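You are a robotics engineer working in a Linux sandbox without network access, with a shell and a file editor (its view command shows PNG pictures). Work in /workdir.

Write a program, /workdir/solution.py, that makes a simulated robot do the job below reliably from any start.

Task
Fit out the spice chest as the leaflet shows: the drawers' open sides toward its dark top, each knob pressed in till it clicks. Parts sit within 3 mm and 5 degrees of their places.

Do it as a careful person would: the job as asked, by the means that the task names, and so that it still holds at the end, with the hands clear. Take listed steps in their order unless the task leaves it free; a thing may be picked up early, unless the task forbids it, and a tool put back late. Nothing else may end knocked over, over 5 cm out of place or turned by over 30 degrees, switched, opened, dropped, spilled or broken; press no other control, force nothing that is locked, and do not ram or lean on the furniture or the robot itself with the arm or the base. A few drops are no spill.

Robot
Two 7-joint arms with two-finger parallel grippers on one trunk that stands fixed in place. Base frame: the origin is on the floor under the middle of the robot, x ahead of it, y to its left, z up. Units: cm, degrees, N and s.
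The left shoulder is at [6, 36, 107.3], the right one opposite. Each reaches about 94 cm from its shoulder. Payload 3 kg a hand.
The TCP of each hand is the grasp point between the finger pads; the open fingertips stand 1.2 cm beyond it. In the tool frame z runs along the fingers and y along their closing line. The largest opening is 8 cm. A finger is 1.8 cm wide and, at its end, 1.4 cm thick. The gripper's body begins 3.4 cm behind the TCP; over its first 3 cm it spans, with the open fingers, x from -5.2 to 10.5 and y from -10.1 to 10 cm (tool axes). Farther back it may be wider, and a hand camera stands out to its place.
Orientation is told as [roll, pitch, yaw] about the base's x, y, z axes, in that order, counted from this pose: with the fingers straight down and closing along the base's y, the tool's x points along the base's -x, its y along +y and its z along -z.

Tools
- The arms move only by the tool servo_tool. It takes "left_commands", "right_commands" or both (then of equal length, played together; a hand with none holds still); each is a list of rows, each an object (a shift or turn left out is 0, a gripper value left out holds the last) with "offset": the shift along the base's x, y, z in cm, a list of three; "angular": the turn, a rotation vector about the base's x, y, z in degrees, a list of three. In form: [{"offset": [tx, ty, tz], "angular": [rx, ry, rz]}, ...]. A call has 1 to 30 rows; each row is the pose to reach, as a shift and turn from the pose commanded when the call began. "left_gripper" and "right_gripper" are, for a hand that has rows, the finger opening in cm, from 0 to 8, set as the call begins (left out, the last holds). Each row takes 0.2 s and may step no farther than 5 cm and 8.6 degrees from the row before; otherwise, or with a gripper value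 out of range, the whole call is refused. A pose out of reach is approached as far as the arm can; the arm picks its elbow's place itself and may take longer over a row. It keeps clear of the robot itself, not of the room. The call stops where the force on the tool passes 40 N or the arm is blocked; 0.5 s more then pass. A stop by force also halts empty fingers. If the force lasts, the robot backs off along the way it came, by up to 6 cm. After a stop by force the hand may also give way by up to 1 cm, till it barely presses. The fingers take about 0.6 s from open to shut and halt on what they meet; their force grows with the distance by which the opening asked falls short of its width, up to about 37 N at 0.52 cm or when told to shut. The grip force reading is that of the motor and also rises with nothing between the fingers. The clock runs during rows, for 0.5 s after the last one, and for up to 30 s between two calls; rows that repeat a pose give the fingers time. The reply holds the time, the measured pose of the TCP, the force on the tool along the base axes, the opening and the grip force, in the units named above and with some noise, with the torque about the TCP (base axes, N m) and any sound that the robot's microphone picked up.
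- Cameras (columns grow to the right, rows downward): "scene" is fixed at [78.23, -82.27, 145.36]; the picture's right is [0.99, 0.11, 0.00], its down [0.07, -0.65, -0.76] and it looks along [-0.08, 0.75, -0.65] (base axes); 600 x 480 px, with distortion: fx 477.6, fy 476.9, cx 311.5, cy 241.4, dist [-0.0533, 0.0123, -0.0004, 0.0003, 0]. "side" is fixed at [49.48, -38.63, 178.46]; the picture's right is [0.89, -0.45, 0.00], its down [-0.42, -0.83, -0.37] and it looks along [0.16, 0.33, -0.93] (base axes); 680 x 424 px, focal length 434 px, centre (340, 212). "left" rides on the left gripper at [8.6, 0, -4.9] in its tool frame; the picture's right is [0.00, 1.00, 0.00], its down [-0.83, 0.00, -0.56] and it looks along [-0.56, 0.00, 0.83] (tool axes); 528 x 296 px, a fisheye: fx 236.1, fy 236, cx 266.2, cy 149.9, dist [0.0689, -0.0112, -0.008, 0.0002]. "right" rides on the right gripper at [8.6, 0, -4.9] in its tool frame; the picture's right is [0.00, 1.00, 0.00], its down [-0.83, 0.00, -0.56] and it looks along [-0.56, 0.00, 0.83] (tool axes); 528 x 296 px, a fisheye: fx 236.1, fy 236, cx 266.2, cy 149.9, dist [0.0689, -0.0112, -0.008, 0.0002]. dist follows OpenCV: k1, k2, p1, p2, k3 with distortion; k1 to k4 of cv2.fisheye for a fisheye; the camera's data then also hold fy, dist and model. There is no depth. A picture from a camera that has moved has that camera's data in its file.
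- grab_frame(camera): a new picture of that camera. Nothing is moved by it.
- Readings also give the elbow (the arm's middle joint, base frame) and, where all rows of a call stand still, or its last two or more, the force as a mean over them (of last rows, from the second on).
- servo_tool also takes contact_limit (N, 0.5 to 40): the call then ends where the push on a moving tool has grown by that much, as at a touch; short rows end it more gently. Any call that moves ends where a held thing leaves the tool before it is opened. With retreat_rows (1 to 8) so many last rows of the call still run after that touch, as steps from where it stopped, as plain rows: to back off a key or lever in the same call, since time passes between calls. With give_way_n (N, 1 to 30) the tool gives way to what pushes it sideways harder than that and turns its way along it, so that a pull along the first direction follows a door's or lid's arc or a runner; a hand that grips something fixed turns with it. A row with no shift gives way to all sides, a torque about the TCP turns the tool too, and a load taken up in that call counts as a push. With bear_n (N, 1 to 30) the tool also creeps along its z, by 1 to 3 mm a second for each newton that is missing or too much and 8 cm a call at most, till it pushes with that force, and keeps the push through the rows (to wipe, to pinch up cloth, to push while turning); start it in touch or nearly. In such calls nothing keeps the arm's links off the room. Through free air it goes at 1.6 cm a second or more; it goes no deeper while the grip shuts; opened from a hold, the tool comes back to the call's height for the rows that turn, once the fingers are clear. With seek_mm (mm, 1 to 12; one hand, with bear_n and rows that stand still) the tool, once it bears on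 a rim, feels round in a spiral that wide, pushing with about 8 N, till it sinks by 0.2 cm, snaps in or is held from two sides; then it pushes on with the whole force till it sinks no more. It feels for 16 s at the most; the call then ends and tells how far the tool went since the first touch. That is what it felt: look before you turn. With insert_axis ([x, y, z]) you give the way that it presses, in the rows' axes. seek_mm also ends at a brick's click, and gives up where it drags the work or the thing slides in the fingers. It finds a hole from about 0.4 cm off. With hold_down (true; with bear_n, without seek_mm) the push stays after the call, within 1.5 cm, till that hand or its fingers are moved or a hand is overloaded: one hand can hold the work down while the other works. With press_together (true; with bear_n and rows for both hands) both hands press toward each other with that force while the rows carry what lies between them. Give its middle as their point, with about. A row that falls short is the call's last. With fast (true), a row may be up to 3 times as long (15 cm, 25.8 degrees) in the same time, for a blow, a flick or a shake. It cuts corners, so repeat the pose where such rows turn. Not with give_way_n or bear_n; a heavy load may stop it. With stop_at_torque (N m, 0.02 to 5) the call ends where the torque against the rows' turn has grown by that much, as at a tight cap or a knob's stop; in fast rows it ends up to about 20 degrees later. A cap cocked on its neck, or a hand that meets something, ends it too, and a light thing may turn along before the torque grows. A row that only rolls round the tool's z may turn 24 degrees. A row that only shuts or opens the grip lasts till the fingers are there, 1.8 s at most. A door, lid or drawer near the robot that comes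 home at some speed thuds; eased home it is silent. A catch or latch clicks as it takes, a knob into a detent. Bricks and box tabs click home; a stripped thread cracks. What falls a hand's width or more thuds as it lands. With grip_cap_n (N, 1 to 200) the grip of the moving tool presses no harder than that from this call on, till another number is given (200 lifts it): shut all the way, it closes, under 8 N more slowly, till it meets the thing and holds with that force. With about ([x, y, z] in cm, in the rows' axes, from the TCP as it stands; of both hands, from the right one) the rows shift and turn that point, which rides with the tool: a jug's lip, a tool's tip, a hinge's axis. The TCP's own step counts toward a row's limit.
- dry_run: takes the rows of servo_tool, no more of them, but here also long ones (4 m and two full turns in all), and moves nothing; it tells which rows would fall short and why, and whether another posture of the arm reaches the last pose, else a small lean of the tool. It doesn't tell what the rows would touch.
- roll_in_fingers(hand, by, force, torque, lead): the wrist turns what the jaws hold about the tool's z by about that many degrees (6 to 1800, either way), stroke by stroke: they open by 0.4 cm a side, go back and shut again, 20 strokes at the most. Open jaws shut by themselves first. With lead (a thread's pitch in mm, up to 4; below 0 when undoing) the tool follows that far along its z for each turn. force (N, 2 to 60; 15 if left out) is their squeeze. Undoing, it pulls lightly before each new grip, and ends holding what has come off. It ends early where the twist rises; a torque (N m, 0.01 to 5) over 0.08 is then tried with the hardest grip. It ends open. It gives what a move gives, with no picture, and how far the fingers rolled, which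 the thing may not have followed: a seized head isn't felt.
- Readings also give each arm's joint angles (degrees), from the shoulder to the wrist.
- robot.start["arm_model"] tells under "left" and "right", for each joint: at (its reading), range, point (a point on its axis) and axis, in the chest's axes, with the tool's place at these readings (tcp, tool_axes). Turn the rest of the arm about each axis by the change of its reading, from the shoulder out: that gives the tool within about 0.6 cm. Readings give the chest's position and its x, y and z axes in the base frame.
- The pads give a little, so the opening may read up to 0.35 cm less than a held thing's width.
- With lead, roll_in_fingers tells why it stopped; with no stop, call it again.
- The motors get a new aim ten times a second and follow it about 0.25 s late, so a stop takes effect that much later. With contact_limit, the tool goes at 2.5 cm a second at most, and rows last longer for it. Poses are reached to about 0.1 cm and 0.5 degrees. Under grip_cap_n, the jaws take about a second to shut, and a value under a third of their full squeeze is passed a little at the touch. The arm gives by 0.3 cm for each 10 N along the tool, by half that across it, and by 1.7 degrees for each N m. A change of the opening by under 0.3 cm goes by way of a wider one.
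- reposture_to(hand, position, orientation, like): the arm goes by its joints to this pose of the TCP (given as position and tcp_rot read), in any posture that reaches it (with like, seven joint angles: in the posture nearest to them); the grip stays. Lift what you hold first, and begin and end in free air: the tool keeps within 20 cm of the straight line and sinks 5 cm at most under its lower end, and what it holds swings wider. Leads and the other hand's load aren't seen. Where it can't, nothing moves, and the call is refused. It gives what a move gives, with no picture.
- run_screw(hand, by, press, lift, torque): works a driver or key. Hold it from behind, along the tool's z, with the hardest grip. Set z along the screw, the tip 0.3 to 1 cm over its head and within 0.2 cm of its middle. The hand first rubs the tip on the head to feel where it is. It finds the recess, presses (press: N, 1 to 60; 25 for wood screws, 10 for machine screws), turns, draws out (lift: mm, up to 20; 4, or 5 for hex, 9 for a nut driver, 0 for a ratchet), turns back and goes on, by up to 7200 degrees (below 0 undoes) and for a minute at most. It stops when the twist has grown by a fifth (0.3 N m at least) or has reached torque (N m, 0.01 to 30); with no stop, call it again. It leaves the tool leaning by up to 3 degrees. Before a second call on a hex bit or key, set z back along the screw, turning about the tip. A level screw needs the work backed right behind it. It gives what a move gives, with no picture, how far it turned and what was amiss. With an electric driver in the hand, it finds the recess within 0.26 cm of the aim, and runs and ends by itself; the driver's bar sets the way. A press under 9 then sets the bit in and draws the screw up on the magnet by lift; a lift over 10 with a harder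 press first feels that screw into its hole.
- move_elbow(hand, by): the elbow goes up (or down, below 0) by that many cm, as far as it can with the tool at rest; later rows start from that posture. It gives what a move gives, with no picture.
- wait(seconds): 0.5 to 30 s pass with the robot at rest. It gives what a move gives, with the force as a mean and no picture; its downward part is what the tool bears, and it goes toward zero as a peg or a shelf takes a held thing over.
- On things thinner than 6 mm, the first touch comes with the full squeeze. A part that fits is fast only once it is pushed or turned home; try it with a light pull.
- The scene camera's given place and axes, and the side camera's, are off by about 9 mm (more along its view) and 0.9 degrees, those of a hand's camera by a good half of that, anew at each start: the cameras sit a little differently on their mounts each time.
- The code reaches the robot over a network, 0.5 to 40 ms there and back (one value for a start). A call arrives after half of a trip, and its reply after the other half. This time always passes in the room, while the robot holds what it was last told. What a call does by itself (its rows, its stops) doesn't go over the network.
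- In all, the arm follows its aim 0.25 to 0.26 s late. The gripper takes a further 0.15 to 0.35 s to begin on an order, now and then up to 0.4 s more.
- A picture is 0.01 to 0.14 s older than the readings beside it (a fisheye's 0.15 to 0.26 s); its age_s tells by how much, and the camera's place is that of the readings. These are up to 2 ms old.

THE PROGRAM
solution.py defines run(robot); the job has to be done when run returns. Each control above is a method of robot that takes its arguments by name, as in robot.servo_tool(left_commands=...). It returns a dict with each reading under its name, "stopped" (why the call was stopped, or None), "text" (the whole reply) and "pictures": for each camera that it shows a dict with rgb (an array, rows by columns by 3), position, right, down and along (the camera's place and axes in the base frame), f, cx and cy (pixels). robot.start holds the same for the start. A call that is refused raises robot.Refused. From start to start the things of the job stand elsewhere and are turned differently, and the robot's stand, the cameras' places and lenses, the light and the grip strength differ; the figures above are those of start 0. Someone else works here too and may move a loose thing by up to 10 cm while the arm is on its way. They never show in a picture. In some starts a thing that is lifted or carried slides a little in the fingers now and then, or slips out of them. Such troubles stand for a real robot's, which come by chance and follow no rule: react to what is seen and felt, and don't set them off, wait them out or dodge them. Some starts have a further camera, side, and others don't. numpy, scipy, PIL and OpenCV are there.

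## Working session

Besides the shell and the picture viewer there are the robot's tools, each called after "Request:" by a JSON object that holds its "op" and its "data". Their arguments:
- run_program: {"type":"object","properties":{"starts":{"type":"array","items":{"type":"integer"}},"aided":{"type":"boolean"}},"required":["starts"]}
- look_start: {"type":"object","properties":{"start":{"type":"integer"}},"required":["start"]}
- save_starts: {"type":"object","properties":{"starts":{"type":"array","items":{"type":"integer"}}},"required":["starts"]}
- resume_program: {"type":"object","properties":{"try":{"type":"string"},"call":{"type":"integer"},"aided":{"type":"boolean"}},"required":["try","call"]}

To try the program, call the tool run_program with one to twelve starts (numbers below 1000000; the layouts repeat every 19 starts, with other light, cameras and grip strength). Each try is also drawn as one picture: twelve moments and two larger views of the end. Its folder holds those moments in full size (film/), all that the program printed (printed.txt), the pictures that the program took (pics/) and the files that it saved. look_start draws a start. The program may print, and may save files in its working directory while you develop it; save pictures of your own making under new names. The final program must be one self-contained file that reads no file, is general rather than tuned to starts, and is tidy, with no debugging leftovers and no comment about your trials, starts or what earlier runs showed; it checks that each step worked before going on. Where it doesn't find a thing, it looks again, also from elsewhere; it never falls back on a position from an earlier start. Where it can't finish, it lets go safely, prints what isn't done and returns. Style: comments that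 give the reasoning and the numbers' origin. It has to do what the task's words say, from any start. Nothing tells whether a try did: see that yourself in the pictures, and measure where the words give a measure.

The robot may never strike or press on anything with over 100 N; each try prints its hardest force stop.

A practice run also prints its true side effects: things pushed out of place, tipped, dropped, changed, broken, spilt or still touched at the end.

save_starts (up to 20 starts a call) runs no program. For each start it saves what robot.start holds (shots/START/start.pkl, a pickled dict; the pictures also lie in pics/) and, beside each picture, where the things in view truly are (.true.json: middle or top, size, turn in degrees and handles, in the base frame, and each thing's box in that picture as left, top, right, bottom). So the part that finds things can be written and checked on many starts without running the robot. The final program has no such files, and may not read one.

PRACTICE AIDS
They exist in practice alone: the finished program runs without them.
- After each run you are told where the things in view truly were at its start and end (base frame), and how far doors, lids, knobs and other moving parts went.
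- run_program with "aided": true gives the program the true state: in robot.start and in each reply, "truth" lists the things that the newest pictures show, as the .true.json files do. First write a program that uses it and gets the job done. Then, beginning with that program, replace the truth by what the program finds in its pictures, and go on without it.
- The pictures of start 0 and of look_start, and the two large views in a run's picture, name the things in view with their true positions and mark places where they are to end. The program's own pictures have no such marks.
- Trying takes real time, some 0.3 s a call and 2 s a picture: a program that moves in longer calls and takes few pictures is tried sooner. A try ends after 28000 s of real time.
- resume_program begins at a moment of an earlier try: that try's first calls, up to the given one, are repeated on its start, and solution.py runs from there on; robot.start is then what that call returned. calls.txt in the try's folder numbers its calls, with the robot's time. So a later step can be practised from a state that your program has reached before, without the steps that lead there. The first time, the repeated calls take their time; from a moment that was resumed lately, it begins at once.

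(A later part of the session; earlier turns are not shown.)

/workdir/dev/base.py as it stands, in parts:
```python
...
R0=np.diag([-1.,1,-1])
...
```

```bash
cd /workdir; for f in $(grep -l "left the tool" runs/005*/log.txt); do echo $f; grep -B6 -A6 "left the tool" $f | cut -c1-210; done; grep -h "other arm" runs/005*/log.txt | cut -c1-120;  python3 - <<'E'
import re,glob,ast,numpy as np
for f in sorted(glob.glob('runs/005*/log.txt')):
    for b in open(f).read().split('###')[1:]:
        head=b.split('\n')[0]
        g=lambda k:[ast.literal_eval(l.split(k)[1]) for l in b.split('\n') if l.startswith('   '+k)]
        c=np.array([float(x) for x in re.findall(r'\[(.*)\]',head)[0].split()])
        out=[]
        for k in('before','lifted','carried','after'):
            v=g(k)
            if v and v[0]:
                a=min(v[0],key=lambda a:np.linalg.norm(np.array(a[0])[:2]-c[:2])); out.append((np.round(np.array(a[0])-c,1).tolist(),a[2]))
        if len(out)==4 and 'its limit' not in b and (abs(out[2][0][2]-12)>0.25 or out[2][1] or np.hypot(*out[2][0][:2])>0.4 or np.hypot(*out[0][0][:2])>0.3): print(f[9:16],head[:16],out)
E
```

```text
runs/005_start16/log.txt
   after [([75.1, -38.1, 77.5], -104.0, 0), ([75.9, -25.2, 77.5], -20.0, 0)]
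### small drawer [ 75.9 -25.2  77.5] -20.0
 170.0  right [ 75.9 -25.2  94. ] err [ 0.07  0.1  -0.01] [-0.03 -0.09 -0.  ] F [1.3, -0.8, 0.5] T [0.02, 0.0, 0.0] o 6.52 0.1 None []
   before [([75.1, -38.1, 77.5], -104.0, 0), ([75.9, -25.2, 77.5], -20.0, 0)]
 171.8  right [ 75.9 -25.2  81.2] err [-0.01  0.03 -0.01] [ 0.06 -0.13  0.1 ] F [-0.2, 0.9, -0.3] T [0.01, 0.0, -0.01] o 6.52 0.1 None []
 174.1  right [ 75.9 -25.2  81.2] err [-0.01  0.03 -0.01] [ 0.06 -0.13  0.1 ] F [-0.5, 0.8, 0.0] T [-0.01, 0.02, -0.01] o 4.44 42.7 None []
 176.8  right [ 75.9 -25.2  93.2] err [ 0.01 -0.01  0.07] [ 0.09 -0.35  0.1 ] F [0.7, 0.7, -0.9] T [0.04, -0.03, 0.01] o 0.03 29.9 stopped in row 7 (right hand): the held thing left the tool; the commanded pose
   lifted [([75.1, -38.1, 77.5], -104.0, 0), ([75.9, -25.2, 77.5], -20.0, 0)]
 178.3  right [ 71.91 -25.21  93.27] err [-0.06 -0.11 -0.03] [0. 0. 0.] F [-0.1, -0.2, -0.5] T [-0.02, 0.01, -0.03] o 0.03 30.2 None []
 179.8  right [ 75.91 -25.21  93.27] err [-0.09  0.02  0.01] [-0.06  0.13 -0.  ] F [0.2, -0.4, -0.1] T [-0.04, -0.03, 0.0] o 0.03 29.9 None []
   carried [([75.1, -38.1, 77.5], -104.0, 0), ([75.9, -25.2, 77.5], -20.0, 0)]
 185.1  right [ 75.91 -25.21  81.27] err [ 0.03 -0.08  0.95] [-0.06  0.13 -0.  ] F [0.9, 0.3, 0.7] T [0.02, -0.01, 0.02] o 0.03 30.0 stopped in row 6 (right hand): the force on the tool changed by as much as wa
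 187.4  right [ 75.94 -25.29  82.22] err [-0.09  0.05 -0.02] [-0.03 -0.09 -0.  ] F [0.1, 0.3, 0.6] T [0.0, 0.0, -0.01] o 6.44 0.1 None []
runs/005_start6/log.txt
   after [([62.0, -21.4, 77.5], -124.0, 0)]
### small drawer [ 82.1 -43.7  77.5] 143.0
 121.0  right [ 82.1 -43.7  94. ] err [0.02 0.11 0.1 ] [ 0.22 -0.04 -0.1 ] F [0.3, -0.1, 0.1] T [0.01, -0.02, 0.02] o 6.51 0.2 None []
   before [([82.1, -43.7, 77.5], 143.0, 0)]
 122.7  right [ 82.1 -43.7  81.2] err [ 0.16  0.15 -0.07] [ 0.16 -0.12 -0.1 ] F [-1.0, -0.2, 0.3] T [-0.01, 0.01, -0.01] o 6.51 0.0 None []
 125.0  right [ 82.1 -43.7  81.2] err [ 0.17  0.15 -0.07] [ 0.16 -0.12 -0.  ] F [-0.3, -0.2, -0.1] T [0.02, -0.03, 0.0] o 4.45 21.0 None []
 127.2  right [ 82.1 -43.7  93.2] err [0.12 0.3  0.11] [ 0.18 -0.26  0.  ] F [0.2, -0.8, -0.3] T [-0.03, -0.03, 0.01] o 0.0 16.8 stopped in row 7 (right hand): the held thing left the tool; the commanded pose i
   lifted [([82.1, -43.5, 77.5], 143.0, 0)]
 128.7  right [ 78.22 -43.4   93.31] err [-0.1   0.06  0.  ] [0. 0. 0.] F [0.5, -0.9, -0.7] T [0.0, 0.02, 0.04] o 0.0 16.5 None []
 130.2  right [ 82.22 -43.4   93.31] err [-0.07  0.07  0.  ] [0. 0. 0.] F [-0.1, -0.8, -0.6] T [0.01, 0.03, -0.03] o 0.0 16.9 None []
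   carried [([82.1, -43.5, 77.5], 143.0, 0)]
 135.6  right [ 82.22 -43.4   81.31] err [-0.08  0.08  0.93] [0. 0. 0.] F [-0.1, 0.3, 0.2] T [-0.01, 0.02, -0.01] o 0.0 16.3 stopped in row 7 (right hand): the force on the tool changed by as much as was asked;
 137.9  right [ 82.14 -43.32  82.24] err [ 0.    0.02 -0.05] [0. 0. 0.] F [-0.1, 0.7, -0.4] T [0.01, -0.01, -0.01] o 6.55 0.0 None []
 168.6  left [59.8  0.6 94. ] err [0.92 1.65 0.07] [0.4  0.01 2.7 ] F [0.1, -0.7, -0.7] T [0.0, -0.01, 0.01] o 4.03 0.2 
 186.5  left [59.8  0.6 94. ] err [-0.3   1.63 -2.92] [6.68 2.54 1.8 ] F [0.8, 1.4, 1.0] T [-0.08, 0.01, -0.02] o 3.99 0
 245.1  left [63.6  0.8 94. ] err [-0.95 10.86 -0.08] [-3.71  0.41  2.82] F [-0.2, -1.7, -0.1] T [0.18, 0.01, -0.02] o 3
 246.1  left [63.6  0.8 76.6] err [-0.49 10.23 15.44] [-0.18 -0.41  0.6 ] F [-0.3, 0.7, 0.8] T [-0.02, -0.01, 0.01] o 3.
 261.8  left [63.6  0.8 94. ] err [ 0.15  7.77 -1.72] [-1.05  0.62  1.81] F [0.7, 0.5, -0.6] T [0.01, 0.06, 0.0] o 3.98 
start10  drawer knob [57 [([0.0, 0.0, 0.0], 0), ([-0.1, -0.1, 11.9], 1), ([0.0, 0.0, 11.9], 1), ([0.1, 0.0, 0.0], 0)]
start10  drawer knob [67 [([0.0, 0.0, 0.0], 0), ([6.8, 5.1, -0.7], 76), ([6.8, 5.1, -0.7], 76), ([6.8, 5.1, -0.7], 76)]
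start10  drawer knob [72 [([0.0, 0.0, 0.0], 0), ([-0.6, 0.1, 10.8], 1), ([-0.5, 0.1, 10.7], 1), ([-0.4, 0.0, 0.0], 0)]
start11  drawer knob [75 [([0.0, 0.0, 0.0], 0), ([-0.5, 0.0, 12.0], 2), ([-0.5, 0.0, 12.2], 2), ([-0.5, -0.1, 0.0], 0)]
start11  drawer knob [71 [([0.0, 0.0, 0.0], 0), ([-0.1, -0.1, 12.0], 3), ([-0.2, -0.1, 11.8], 2), ([0.0, -0.2, 0.0], 0)]
start12  small drawer [  [([0.0, 0.0, 0.0], 0), ([1.3, 7.1, 0.0], 0), ([1.3, 7.1, 0.0], 0), ([1.3, 7.1, 0.0], 0)]
start12  small drawer [  [([0.0, 0.0, 0.0], 0), ([-0.1, 0.0, 12.2], 0), ([-0.1, 0.2, 12.3], 0), ([-0.1, 0.2, 0.0], 0)]
start13  divider [72.6 2 [([0.0, 0.1, 0.0], 0), ([-0.2, 0.1, 11.9], 1), ([-0.2, 0.0, 12.0], 1), ([-0.1, 0.1, 0.0], 0)]
start13  small drawer [  [([0.0, 0.0, 0.0], 0), ([0.1, 0.2, 12.3], 0), ([0.0, 0.0, 12.3], 0), ([0.2, 0.1, 0.0], 0)]
start13  small drawer [  [([0.0, 0.0, 0.0], 0), ([-0.1, -0.2, 12.3], 0), ([0.0, -0.1, 12.3], 0), ([0.0, -0.2, 0.0], 0)]
start13  drawer knob [56 [([0.0, 0.0, 0.0], 0), ([0.2, 0.1, 12.3], 10), ([0.3, 0.2, 12.4], 10), ([2.1, 3.1, 0.0], 180)]
start13  drawer knob [56 [([0.0, 0.0, 0.0], 0), ([-0.1, 0.2, 12.1], 1), ([-0.1, 0.2, 12.0], 1), ([0.0, 0.4, 0.0], 0)]
start14  small drawer [  [([0.0, 0.0, 0.0], 0), ([0.0, 0.2, 12.0], 0), ([-0.3, 0.3, 12.1], 0), ([0.1, 0.1, 0.0], 0)]
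start14  drawer knob [76 [([0.0, 0.0, 0.0], 0), ([-0.2, 0.0, 11.9], 2), ([-0.3, 0.1, 11.8], 2), ([-0.3, 0.1, 0.0], 0)]
start15  wide drawer [ 6 [([0.0, 0.0, 0.0], 0), ([0.0, -0.1, 12.1], 1), ([0.1, 0.0, 11.9], 1), ([0.1, 0.0, 0.0], 0)]
start15  small drawer [  [([0.0, 0.0, 0.0], 0), ([0.2, 7.1, 0.0], 0), ([0.2, 7.1, 0.0], 0), ([0.2, 7.1, 0.0], 0)]
start16  divider [73.  2 [([0.0, 0.0, 0.0], 0), ([-0.1, 0.1, 11.5], 0), ([0.0, 0.0, 11.6], 0), ([0.0, 0.0, 0.0], 0)]
start16  small drawer [  [([0.0, 0.0, 0.0], 0), ([0.0, 0.0, 0.0], 0), ([0.0, 0.0, 0.0], 0), ([0.0, 0.0, 0.0], 0)]
start16  drawer knob [70 [([0.0, 0.0, 0.0], 0), ([0.0, 0.0, 0.0], 0), ([0.0, 0.0, 0.0], 0), ([0.0, 0.0, 0.0], 0)]
start17  drawer knob [67 [([0.0, 0.0, 0.0], 0), ([-0.1, 0.0, 12.0], 2), ([-0.1, 0.0, 11.9], 2), ([0.0, 0.0, 0.0], 0)]
start2/  drawer knob [76 [([0.0, 0.0, 0.0], 0), ([-6.6, -3.6, -0.7], 76), ([-6.6, -3.6, -0.7], 76), ([-6.6, -3.6, -0.7], 76)]
start5/  drawer knob [81 [([0.0, 0.0, 0.0], 0), ([-5.7, -4.3, -0.7], 76), ([-5.7, -4.3, -0.7], 76), ([-5.7, -4.3, -0.7], 76)]
start6/  divider [71.5 3 [([0.0, 0.0, 0.0], 0), ([0.0, 0.2, 12.1], 0), ([0.1, 0.1, 11.7], 0), ([0.0, 0.1, 0.0], 0)]
start6/  wide drawer [ 6 [([0.0, 0.0, 0.0], 0), ([0.0, 0.1, 11.9], 1), ([0.0, 0.1, 12.0], 1), ([0.0, 0.1, 0.0], 0)]
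start6/  small drawer [  [([0.0, 0.0, 0.0], 0), ([0.0, 0.2, 0.0], 0), ([0.0, 0.2, 0.0], 0), ([0.1, 0.2, 0.0], 0)]
start9/  small drawer [  [([0.0, 0.0, 0.0], 0), ([-0.2, 0.7, 12.3], 0), ([-0.2, 0.5, 12.3], 0), ([-0.2, 0.6, 0.0], 0)]
start9/  drawer knob [59 [([0.0, 0.0, 0.0], 0), ([-0.5, 0.0, 10.9], 2), ([-0.5, 0.1, 10.9], 2), ([-0.4, 0.2, 0.0], 0)]
start9/  drawer knob [75 [([0.0, 0.0, 0.0], 0), ([-7.6, -0.1, -0.7], 76), ([-7.6, -0.1, -0.7], 76), ([-7.6, -0.1, -0.7], 76)]
start9/  drawer knob [65 [([0.0, 0.0, 0.0], 0), ([0.2, 0.1, 12.2], 4), ([0.1, 0.0, 12.0], 4), ([0.0, -0.1, 0.0], 0)]
```

```bash
cd /workdir; grep -A6 "### drawer knob \[67" runs/005_start10/log.txt | cut -c1-170;grep -A6 "### drawer knob \[76" runs/005_start2/log.txt | cut -c1-170; grep -A6 "### drawer knob \[81" runs/005_start5/log.txt | cut -c1-170; grep -A6 "### small drawer \[ 74.7" runs/005_start15/log.txt | cut -c1-170;  grep -A6 "### drawer knob \[72" runs/005_start10/log.txt | cut -c1-170; grep -A6 "### drawer knob \[56.6 28" runs/005_start13/log.txt | cut -c1-170; cat > dev/grab.py <<'E'
import pickle,numpy as np,cv2
def load(run):
    return pickle.load(open(f'/workdir/runs/{run}/log.pkl','rb'))
def montage(ims,out,n=3,s=1):
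    ims=[cv2.resize(np.ascontiguousarray(i[...,::-1]),None,fx=s,fy=s,interpolation=cv2.INTER_CUBIC) for i in ims]
    h=max(i.shape[0] for i in ims); w=max(i.shape[1] for i in ims)
    ims=[cv2.copyMakeBorder(i,0,h-i.shape[0],0,w-i.shape[1],cv2.BORDER_CONSTANT) for i in ims]
    while len(ims)%n: ims.append(ims[0]*0)
    cv2.imwrite('/workdir/tmp/'+out,np.vstack([np.hstack(ims[i:i+n]) for i in range(0,len(ims),n)]))
E
python3 - <<'E'
import sys; sys.path.insert(0,'dev')
from grab import *
L=load('005_start13')
ims=[]
for l,r in L[18:]:
    k=list(r['pictures'])[0]
    if l[k+'_opening']<2.5 or (len(ims)<8 and l[k+'_opening']<5 and l[k+'_gripper_force']>10): ims.append(r['pictures'][k]['rgb'][60:,110:420]); print(k,l[k+'_position'],l[k+'_opening'])
montage([ims[i] for i in (0,1,3,5,6,7,8,9,10,11,12,13)],'a.png',4,1.5)
E
```

```text
### drawer knob [67.9 20.2 75.5] 151.0
 206.8  left [67.9 20.2 94. ] err [-0.1  -0.04  0.04] [ 0.1  0.1 -0.1] F [0.7, 0.2, 0.2] T [0.06, -0.03, 0.0] o 3.99 0.1 None []
   before [([67.9, 20.2, 75.5], 151.0, 0)]
 208.7  left [67.9 20.2 76.6] err [ 0.24 -0.37  1.67] [-4.01 -0.98 -0.63] F [-2.1, -3.3, 29.1] T [-2.3, 0.1, -0.23] o 3.99 0.0 None []
 210.8  left [68.14 19.83 78.27] err [ 0.01  0.   -0.03] [-0.2  0.  -0. ] F [-3.6, -4.5, 29.1] T [-2.25, -0.01, -0.22] o 0.0 28.2 None []
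 212.8  left [68.14 19.83 90.27] err [-0.19  0.33 -1.69] [3.91 1.18 0.53] F [0.5, -0.5, 1.2] T [0.01, -0.03, -0.02] o 0.0 28.6 None []
   lifted [([74.7, 25.3, 74.8], 174.0, 76)]
### drawer knob [76.2 13.  75.5] -113.0
 147.0  left [76.2 13.  94. ] err [0.04 0.1  0.01] [0.1 0.2 0.1] F [-0.2, 0.1, 0.0] T [0.03, -0.01, 0.0] o 4.03 0.1 None []
   before [([76.2, 13.0, 75.5], -113.0, 0)]
 148.9  left [76.2 13.  76.6] err [ 0.44 -0.06  1.61] [ 0.4 -0.8  0.3] F [-3.2, 2.9, 25.8] T [0.25, -0.02, -0.04] o 4.03 0.1 None []
 151.1  left [76.64 12.94 78.21] err [0.01 0.01 0.05] [-0.2 -0.  -0.5] F [-0.5, 2.7, 25.8] T [0.2, 0.15, 0.03] o 0.0 31.8 None []
 153.0  left [76.64 12.94 90.21] err [-0.23  0.01 -1.64] [-0.3  0.7 -0.5] F [0.1, 0.6, 0.2] T [-0.02, -0.03, -0.02] o 0.0 31.2 None []
   lifted [([69.6, 9.4, 74.8], -93.0, 76)]
### drawer knob [81.  34.9 75.5] -41.0
 162.9  left [81.  34.9 94. ] err [-0.01 -0.03 -0.11] [ 0.1  0.2 -0.1] F [0.3, 0.3, -0.5] T [-0.01, 0.06, 0.01] o 4.05 0.1 None []
   before [([81.0, 34.9, 75.5], -41.0, 0), ([73.6, 32.9, 75.5], 151.0, 0)]
 164.9  left [81.  34.9 76.6] err [0.4  0.07 1.42] [-1.9  -0.29 -0.3 ] F [-0.1, 2.3, 23.5] T [-1.22, 0.31, -0.05] o 4.05 0.1 None []
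 167.0  left [81.4  34.97 78.02] err [0.04 0.21 0.22] [ 1.5  -0.41  0.11] F [-1.5, 4.6, 26.9] T [-0.27, 0.19, -0.03] o 0.0 25.5 None []
 168.9  left [81.4  34.97 90.02] err [-0.44 -0.02 -1.39] [2.   0.29 0.01] F [0.1, 0.6, 0.4] T [-0.02, 0.01, 0.01] o 0.0 25.2 None []
   lifted [([75.3, 30.6, 74.8], -50.0, 76), ([73.6, 32.9, 75.5], 151.0, 0)]
### small drawer [ 74.7 -25.7  77.5] 99.0
 118.9  right [ 74.7 -25.7  94. ] err [ 0.02 -0.11 -0.04] [-0.11  0.08  0.1 ] F [0.9, -0.6, 0.2] T [0.0, -0.02, 0.0] o 6.43 0.0 None []
   before [([74.7, -25.7, 77.5], 99.0, 0), ([83.9, -18.8, 77.5], 70.0, 0)]
 120.6  right [ 74.7 -25.7  81.2] err [-0.1   0.06 -0.09] [-0.11  0.08  0.1 ] F [0.1, 0.8, 0.1] T [0.03, 0.01, -0.03] o 6.43 0.0 None []
 123.3  right [ 74.7 -25.7  81.2] err [-0.1   0.06 -0.1 ] [-0.11  0.08  0.1 ] F [0.0, -0.3, -0.3] T [-0.07, 0.0, 0.01] o 0.0 24.9 None []
 125.2  right [ 74.7 -25.7  93.2] err [ 0.03 -0.04 -0.07] [-0.11  0.08  0.1 ] F [-0.4, 0.0, -0.4] T [-0.02, -0.04, -0.02] o 0.0 25.4 None []
   lifted [([74.9, -18.6, 77.5], 98.0, 0), ([83.9, -18.8, 77.5], 70.0, 0)]
### drawer knob [72.9 47.6 75.5] 12.0
 246.1  left [72.9 47.6 94. ] err [-0.15 -0.1  -0.04] [ 0.2 -0.2  0. ] F [-0.5, 0.3, 0.4] T [0.03, 0.04, -0.02] o 4.03 0.0 None ['stops so far: 1, the hardest at 40 N']
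   before [([78.5, 48.5, 75.5], 128.0, 0), ([72.9, 47.6, 75.5], 12.0, 0)]
 248.1  left [72.9 47.6 76.6] err [ 0.31 -0.02  1.29] [-2.6  -1.    0.08] F [-0.2, 1.2, 22.4] T [-1.71, -0.06, 0.01] o 4.03 0.1 None ['stops so far: 1, the hardest at 40 
 250.2  left [73.21 47.58 77.89] err [ 0.03 -0.02 -0.02] [-0.1  0.2  0.1] F [0.4, 1.6, 23.7] T [-1.62, -0.05, -0.01] o 1.73 36.2 None ['stops so far: 1, the hardest at 40
 252.1  left [73.21 47.58 89.89] err [-0.49  0.05 -1.28] [2.8  1.1  0.02] F [-0.5, -0.4, 0.3] T [0.04, 0.0, -0.01] o 1.73 35.5 None ['stops so far: 1, the hardest at 40 N
   lifted [([78.5, 48.5, 75.5], 128.0, 0), ([72.3, 47.7, 86.3], 12.0, 1)]
### drawer knob [56.6 28.5 75.5] -17.0
 189.6  left [56.6 28.5 94. ] err [-0.09  0.53  0.29] [-0.2  0.2  0.1] F [-0.1, 0.8, 1.0] T [0.0, 0.0, 0.0] o 4.04 0.1 None []
   before [([56.6, 28.5, 75.5], -17.0, 0)]
 191.6  left [56.6 28.5 76.6] err [-0.25  0.46 -0.25] [-0.2  0.3  0.1] F [-0.7, -0.2, -0.1] T [-0.04, -0.01, 0.02] o 4.04 0.2 None []
 193.7  left [56.6 28.5 76.6] err [-0.25  0.46 -0.24] [-0.2  0.3  0.1] F [0.1, 0.0, -0.1] T [-0.03, 0.0, 0.02] o 1.82 28.2 None []
 195.6  left [56.6 28.5 88.6] err [-0.15  0.3   0.04] [-0.2  0.1  0.1] F [0.6, -0.2, -0.5] T [0.0, 0.02, 0.01] o 1.82 27.4 None []
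   lifted [([56.8, 28.6, 87.8], -16.0, 10)]
left [78.21, 24.41, 81.21] 0.78
left [78.41, 24.46, 93.2] 0.78
left [72.19, 27.45, 81.35] 0.55
left [72.1, 27.51, 93.12] 0.55
left [72.44, 20.99, 81.31] 0.51
left [72.35, 20.95, 93.25] 0.51
right [62.47, -20.97, 81.37] 4.48
right [62.26, -20.89, 93.4] 4.48
left [56.35, 28.96, 76.36] 1.82
left [56.58, 28.88, 88.78] 1.82
left [56.48, 2.31, 76.56] 1.78
left [56.36, 2.4, 88.58] 1.78
left [76.86, 8.76, 78.19] 0.0
left [76.82, 8.79, 90.13] 0.0
left [60.61, 11.88, 77.11] 1.78
left [60.41, 12.13, 88.61] 1.78
```

View /workdir/tmp/a.png

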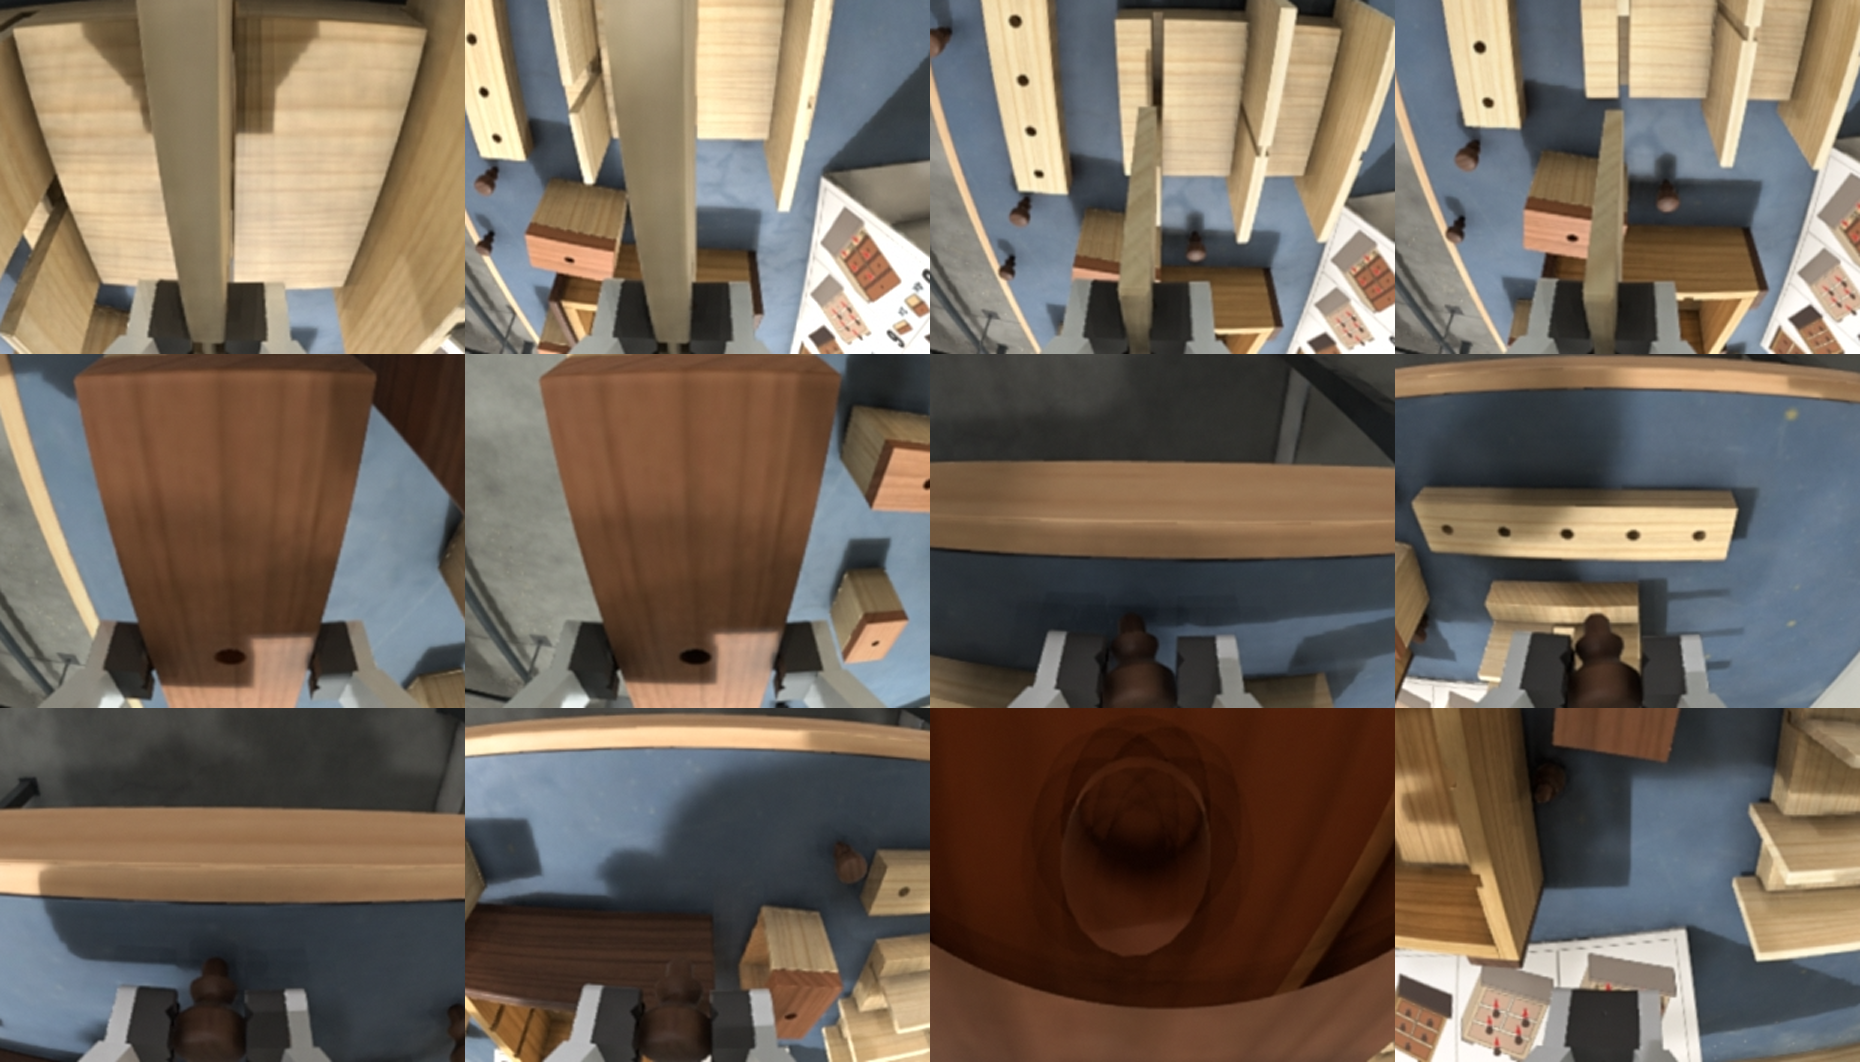

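```bash
cd /workdir; cat > dev/cam0.py <<'E'
import numpy as np, cv2, pickle
from scipy.spatial.transform import Rotation as Rot
np.set_printoptions(precision=3,suppress=True,linewidth=200)
class V:
    def __init__(s,p,name):
        s.name=name; s.rgb=p['rgb']; s.p0=np.array(p['position'])
        R=np.c_[p['right'],p['down'],p['along']]; u,_,vt=np.linalg.svd(R); s.R0=u@vt
        s.f=np.array([p['f'],p.get('fy',p['f'])]); s.c=np.array([p['cx'],p['cy']]); s.k=p.get('dist'); s.cal=np.zeros(6)
    def pose(s,cal=None):
        cal=s.cal if cal is None else cal
        return s.p0+s.R0@cal[:3], s.R0@Rot.from_rotvec(cal[3:6],degrees=True).as_matrix()
    def proj(s,P,cal=None):
        p,R=s.pose(cal); q=(P-p)@R
        r=np.hypot(q[...,0],q[...,1])+1e-9; t=np.arctan2(r,q[...,2]); t2=t*t; k=s.k
        return q[...,:2]*(t*(1+t2*(k[0]+t2*(k[1]+t2*(k[2]+t2*k[3]))))/r)[...,None]*s.f+s.c
def views(run):
    L=pickle.load(open(f'/workdir/runs/{run}/log.pkl','rb'))
    out=[];th={}
    for l,r in L[1:17]:
        k=list(r['pictures'])[0]; out.append(V(r['pictures'][k],k))
        for t in r['truth']: th[(t['name'],tuple(t['centre']))]=t
    return out,list(th.values())
RUNS=[f'004_start{i}' for i in (0,1,3,7,8,18)]+[f'005_start{i}' for i in (2,5,6,9,10,11,12,13,14,15,16,17)]
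def T(t):
    a=np.radians(t['yaw']); return np.array([[np.cos(a),-np.sin(a),0],[np.sin(a),np.cos(a),0],[0,0,1]]),np.array(t['centre'])
E
cat > dev/col.py <<'E'
import sys; sys.path.insert(0,'dev')
from cam0 import *
for run in RUNS:
    vs,th=views(run)
    for cam in('left','right'):
        acc={}
        for v in vs:
            if v.name!=cam: continue
            im=cv2.GaussianBlur(v.rgb.astype(np.float32),(0,0),0.8)
            def add(k,P):
                uv=v.proj(np.atleast_2d(P)); ok=(uv[:,0]>60)&(uv[:,0]<468)&(uv[:,1]>2)&(uv[:,1]<215)
                for u in uv[ok]: acc.setdefault(k,[]).append(im[int(u[1]+.5),int(u[0]+.5)])
            for t in th:
                R,c=T(t)
                if 'l drawer' in t['name'] or 'e drawer' in t['name']:
                    add('front',c+np.array([[2,0,3.5],[-2,0,3.5]])@R.T)
                if t['name']=='knob rack': add('pale',c+np.array([[2,0,.95],[-2,0,.95],[6,0,.95]])@R.T)
                if t['name']=='drawer knob': add('knob',c+np.array([0,0,0.7]))
                if 'case' in t['name']: add('case',c+np.array([[0,0,0],[0,2,0],[0,-2,0]])@R.T)
            b=(im[...,2]>im[...,0]*1.15+3); acc.setdefault('table',[]).append(np.median(im[b],axis=0))
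        s=f'{run[9:]:3}{cam[0]} '
        tb=np.log(np.median(acc['table'],axis=0)+4)
        s+=str(np.median(acc['table'],axis=0).astype(int)).ljust(14)
        for k in('front','pale','case','knob'):
            if k in acc:
                l=np.log(np.median(acc[k],axis=0)+4)-tb
                s+=f' {k} {l[0]-l[2]:.2f} {l[0]-l[1]:.2f} {l[1]-l[2]:.2f} L{l[1]:5.2f} |'
        print(s)
E
python3 dev/col.py
```

```text
0  l [ 80  93 102]  front 0.96 0.53 0.44 L 0.16 | pale 0.63 0.25 0.38 L 0.69 | case 1.13 0.48 0.66 L-0.17 | knob 0.80 0.42 0.38 L-0.36 |
0  r [110 129 147]  front 0.93 0.48 0.45 L 0.18 | pale 0.60 0.24 0.36 L 0.55 | case 0.96 0.38 0.58 L 0.31 | knob 0.78 0.43 0.35 L-0.55 |
1  l [101 118 134]  front 0.80 0.44 0.35 L 0.25 | pale 0.59 0.23 0.36 L 0.65 | case 0.93 0.39 0.54 L 0.23 | knob 0.68 0.38 0.30 L-0.24 |
1  r [103 120 137]  front 0.91 0.46 0.45 L 0.23 | pale 0.65 0.26 0.38 L 0.43 | case 0.97 0.38 0.59 L 0.21 | knob 0.72 0.38 0.34 L-0.74 |
3  l [ 83  96 110]  front 0.85 0.46 0.39 L 0.20 | pale 0.63 0.24 0.38 L 0.70 | case 0.94 0.39 0.55 L 0.24 | knob 0.73 0.41 0.31 L-0.55 |
3  r [124 150 173]  front 0.98 0.50 0.48 L 0.07 | pale 0.67 0.27 0.40 L 0.17 | case 0.96 0.38 0.58 L 0.18 | knob 0.67 0.40 0.27 L-0.77 |
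7  l [ 92 111 126]  front 0.89 0.48 0.41 L 0.17 | pale 0.61 0.25 0.36 L 0.69 | case 1.06 0.44 0.62 L 0.03 | knob 0.77 0.42 0.35 L-0.24 |
7  r [111 134 153]  front 0.88 0.48 0.40 L 0.22 | pale 0.68 0.28 0.40 L 0.28 | case 1.04 0.40 0.64 L 0.00 | knob 0.39 0.09 0.30 L-0.24 |
8  l [47 56 64]     front 0.79 0.44 0.35 L 0.53 | pale 0.62 0.26 0.36 L 0.76 | case 1.17 0.50 0.68 L-0.09 | knob 0.51 0.28 0.24 L-0.38 |
8  r [115 132 150]  front 0.92 0.49 0.44 L 0.19 | pale 0.69 0.28 0.41 L 0.20 | case 0.98 0.39 0.60 L 0.06 | knob 0.57 0.30 0.27 L-0.46 |
18 l [ 88 103 115]  front 0.91 0.46 0.45 L 0.32 | pale 0.64 0.26 0.38 L 0.66 | case 0.90 0.37 0.52 L 0.47 | knob 0.71 0.37 0.34 L-0.37 |
18 r [129 146 161]  front 0.97 0.50 0.47 L 0.03 | pale 0.63 0.25 0.38 L 0.27 | case 1.04 0.41 0.62 L-0.19 | knob 0.72 0.39 0.33 L-0.77 |
2  l [ 79  98 117]  front 0.86 0.47 0.39 L 0.29 | pale 0.68 0.27 0.41 L 0.68 | case 1.07 0.47 0.60 L-0.08 | knob 0.81 0.46 0.35 L-0.34 |
2  r [ 93 112 133]  front 0.92 0.44 0.48 L 0.25 | pale 0.69 0.28 0.41 L 0.33 | case 0.99 0.39 0.60 L 0.20 | knob 0.69 0.39 0.30 L-0.72 |
5  l [ 92 106 122]  front 0.85 0.46 0.39 L 0.25 | pale 0.65 0.26 0.39 L 0.67 | case 0.97 0.41 0.56 L 0.12 | knob 0.44 0.24 0.19 L-0.27 |
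5  r [124 141 157]  front 0.94 0.49 0.45 L 0.10 | pale 0.66 0.27 0.38 L 0.34 | case 0.98 0.39 0.59 L 0.06 | knob 0.74 0.42 0.32 L-0.89 |
6  l [ 77  94 111]  front 0.80 0.43 0.36 L 0.53 | pale 0.67 0.28 0.39 L 0.71 | case 1.05 0.47 0.58 L-0.04 | knob 0.55 0.33 0.23 L-0.36 |
6  r [110 128 147]  front 0.95 0.49 0.47 L 0.15 | pale 0.66 0.27 0.39 L 0.43 | case 0.96 0.38 0.58 L 0.14 | knob 0.47 0.25 0.21 L-0.73 |
9  l [ 88 104 119]  front 0.94 0.50 0.45 L 0.34 | pale 0.64 0.26 0.39 L 0.66 | case 1.07 0.44 0.63 L-0.02 | knob 0.73 0.41 0.32 L-0.34 |
9  r [119 140 159]  front 0.91 0.48 0.43 L 0.08 | pale 0.64 0.26 0.38 L 0.32 | case 1.00 0.39 0.61 L-0.06 | knob 0.69 0.33 0.36 L-1.29 |
10 l [ 89 105 116]  front 0.82 0.43 0.38 L 0.32 | pale 0.62 0.25 0.37 L 0.67 | case 1.05 0.44 0.62 L-0.17 | knob 0.73 0.41 0.32 L-0.56 |
10 r [122 139 152]  front 0.97 0.49 0.48 L 0.15 | pale 0.64 0.26 0.38 L 0.34 | case 0.99 0.39 0.60 L 0.09 | knob 0.82 0.46 0.36 L-0.95 |
11 l [ 89 110 131]  front 0.92 0.49 0.42 L 0.19 | pale 0.65 0.27 0.38 L 0.62 | case 1.02 0.42 0.60 L 0.03 | knob 0.74 0.42 0.32 L-0.21 |
11 r [109 140 167]  front 0.92 0.49 0.43 L 0.21 | pale 0.68 0.29 0.39 L 0.33 | case 1.05 0.43 0.63 L 0.13 | knob 0.68 0.40 0.28 L-0.54 |
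12 l [72 87 99]     front 0.83 0.45 0.38 L 0.44 | pale 0.67 0.27 0.40 L 0.68 | case 0.92 0.39 0.53 L 0.42 | knob 0.63 0.38 0.25 L-0.31 |
12 r [120 138 156]  front 0.97 0.50 0.47 L 0.11 | pale 0.65 0.27 0.38 L 0.34 | case 0.98 0.39 0.59 L-0.05 | knob 0.77 0.43 0.35 L-0.42 |
13 l [ 88 103 119]  front 0.92 0.45 0.47 L 0.29 | pale 0.65 0.26 0.39 L 0.70 | case 0.87 0.35 0.52 L 0.32 | knob 0.59 0.39 0.20 L-0.66 |
13 r [ 97 116 130]  front 0.94 0.50 0.45 L 0.14 | pale 0.69 0.29 0.40 L 0.35 | case 0.95 0.38 0.57 L 0.24 | knob 0.75 0.41 0.34 L-0.49 |
14 l [ 89 105 121]  front 0.86 0.47 0.39 L 0.32 | pale 0.65 0.26 0.38 L 0.63 | case 1.09 0.46 0.63 L-0.02 | knob 0.73 0.42 0.30 L-0.30 |
14 r [131 151 171]  front 0.91 0.47 0.44 L 0.11 | pale 0.64 0.25 0.39 L 0.36 | case 0.93 0.36 0.58 L 0.20 | knob 0.79 0.40 0.38 L-0.52 |
15 l [ 78  95 110]  front 0.87 0.47 0.40 L 0.47 | pale 0.67 0.27 0.39 L 0.63 | case 1.01 0.39 0.61 L 0.40 | knob 0.63 0.40 0.23 L-0.47 |
15 r [111 134 153]  front 0.95 0.48 0.47 L 0.18 | pale 0.65 0.27 0.38 L 0.39 | case 0.98 0.39 0.59 L 0.16 | knob 0.78 0.40 0.38 L-0.40 |
16 l [ 82 101 118]  front 0.80 0.47 0.32 L-0.02 | pale 0.64 0.26 0.37 L 0.82 | case 1.10 0.47 0.63 L-0.20 | knob 0.69 0.36 0.33 L-0.18 |
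16 r [117 139 162]  front 0.93 0.51 0.43 L 0.14 | pale 0.65 0.26 0.38 L 0.47 | case 0.97 0.38 0.58 L 0.21 | knob 0.76 0.43 0.33 L-0.64 |
17 l [ 93 110 124]  front 0.83 0.46 0.37 L 0.26 | pale 0.68 0.27 0.41 L 0.63 | case 1.03 0.43 0.61 L 0.05 | knob 0.75 0.42 0.33 L-0.30 |
17 r [108 127 140]  front 0.92 0.47 0.46 L 0.18 | pale 0.65 0.26 0.39 L 0.36 | case 0.99 0.39 0.60 L 0.04 | knob 0.70 0.39 0.31 L-0.25 |
```

```bash
cd /workdir && ls && ls dev runs && cat dev/base.py && cat dev/cam0.py && cat dev/grab.py && cat crop.py
```

```text
crop.py
dev
pics
runs
shots
solution.py
start0
tmp
dev:
base.py
cam0.py
col.py
e2.py
e3.py
e4.py
grab.py

runs:
002_start4
003_start4
004_start0
004_start1
004_start18
004_start3
004_start7
004_start8
005_start10
005_start11
005_start12
005_start13
005_start14
005_start15
005_start16
005_start17
005_start2
005_start5
005_start6
005_start9
import numpy as np, pickle, os, sys, time
from scipy.spatial.transform import Rotation as Rot
np.set_printoptions(precision=2,suppress=True,linewidth=200)
R0=np.diag([-1.,1,-1])
def rot(rpy): return Rot.from_euler('xyz',rpy,degrees=True).as_matrix()@R0
class H:
    def __init__(s,robot):
        s.r=robot; s.last=robot.start; s.log=[]
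        s.p={h:np.array(s.last[h+'_position']) for h in('left','right')}
        s.R={h:rot(s.last[h+'_tcp_rot']) for h in('left','right')}
    def show(s,h,tag=''):
        L=s.last;q=np.array(L[h+'_position'])
        extra=[l for l in L['text'].split('\n') if not l.startswith(('left_','right_','chest','time','left joints','right joints'))]
        print(f"{L['time']:6.1f}",tag,h,s.p[h],'err',q-s.p[h],Rot.from_matrix(rot(L[h+'_tcp_rot'])@s.R[h].T).as_rotvec(degrees=True),'F',L[h+'_force'],'T',L[h+'_torque'],'o',L[h+'_opening'],L[h+'_gripper_force'],L['stopped'],extra)
    def move(s,h,p,R=None,grip=None,step=4,hold=1,**kw):
        if R is None: R=s.R[h]
        d=np.array(p,float)-s.p[h]; w=Rot.from_matrix(R@s.R[h].T).as_rotvec(degrees=True)
        n=int(max(1,np.ceil(np.linalg.norm(d)/step),np.ceil(np.linalg.norm(w)/7)))
        n=min(n,30-hold)
        rows=[dict(offset=(d*k/n).tolist(),angular=(w*k/n).tolist()) for k in list(range(1,n+1))+[n]*hold]
        a={h+'_commands':rows}
        if grip is not None: a[h+'_gripper']=grip
        s.last=s.r.servo_tool(**a,**kw)
        q=np.array(s.last[h+'_position'])
        s.p[h]=np.array(p,float); s.R[h]=R
        s.show(h)
        if s.last['stopped'] or np.linalg.norm(q-p)>0.8:
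            s.p[h]=q; s.R[h]=rot(s.last[h+'_tcp_rot'])
    def rel(s,h,d,**kw): s.move(h,s.p[h]+np.array(d),**kw)
    def grip(s,h,g,**kw): s.move(h,s.p[h],grip=g,hold=5,**kw)
    def wait(s,h,t):
        s.last=s.r.wait(seconds=t); s.show(h,'wait')
    def pic(s,c):
        r=s.r.grab_frame(camera=c); s.log.append((dict(s.last),dict(r)))
        return r
    def save(s): pickle.dump(s.log,open('log.pkl','wb'))
import numpy as np, cv2, pickle
from scipy.spatial.transform import Rotation as Rot
np.set_printoptions(precision=3,suppress=True,linewidth=200)
class V:
    def __init__(s,p,name):
        s.name=name; s.rgb=p['rgb']; s.p0=np.array(p['position'])
        R=np.c_[p['right'],p['down'],p['along']]; u,_,vt=np.linalg.svd(R); s.R0=u@vt
        s.f=np.array([p['f'],p.get('fy',p['f'])]); s.c=np.array([p['cx'],p['cy']]); s.k=p.get('dist'); s.cal=np.zeros(6)
    def pose(s,cal=None):
        cal=s.cal if cal is None else cal
        return s.p0+s.R0@cal[:3], s.R0@Rot.from_rotvec(cal[3:6],degrees=True).as_matrix()
    def proj(s,P,cal=None):
        p,R=s.pose(cal); q=(P-p)@R
        r=np.hypot(q[...,0],q[...,1])+1e-9; t=np.arctan2(r,q[...,2]); t2=t*t; k=s.k
        return q[...,:2]*(t*(1+t2*(k[0]+t2*(k[1]+t2*(k[2]+t2*k[3]))))/r)[...,None]*s.f+s.c
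def views(run):
    L=pickle.load(open(f'/workdir/runs/{run}/log.pkl','rb'))
    out=[];th={}
    for l,r in L[1:17]:
        k=list(r['pictures'])[0]; out.append(V(r['pictures'][k],k))
        for t in r['truth']: th[(t['name'],tuple(t['centre']))]=t
    return out,list(th.values())
RUNS=[f'004_start{i}' for i in (0,1,3,7,8,18)]+[f'005_start{i}' for i in (2,5,6,9,10,11,12,13,14,15,16,17)]
def T(t):
    a=np.radians(t['yaw']); return np.array([[np.cos(a),-np.sin(a),0],[np.sin(a),np.cos(a),0],[0,0,1]]),np.array(t['centre'])
import pickle,numpy as np,cv2
def load(run):
    return pickle.load(open(f'/workdir/runs/{run}/log.pkl','rb'))
def montage(ims,out,n=3,s=1):
    ims=[cv2.resize(np.ascontiguousarray(i[...,::-1]),None,fx=s,fy=s,interpolation=cv2.INTER_CUBIC) for i in ims]
    h=max(i.shape[0] for i in ims); w=max(i.shape[1] for i in ims)
    ims=[cv2.copyMakeBorder(i,0,h-i.shape[0],0,w-i.shape[1],cv2.BORDER_CONSTANT) for i in ims]
    while len(ims)%n: ims.append(ims[0]*0)
    cv2.imwrite('/workdir/tmp/'+out,np.vstack([np.hstack(ims[i:i+n]) for i in range(0,len(ims),n)]))
import sys,cv2
f,x0,y0,x1,y1,s=sys.argv[1],*map(int,sys.argv[2:7])
im=cv2.imread(f)[y0:y1,x0:x1]
cv2.imwrite(sys.argv[7] if len(sys.argv)>7 else 'tmp/c.png',cv2.resize(im,None,fx=s,fy=s,interpolation=cv2.INTER_CUBIC))
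```

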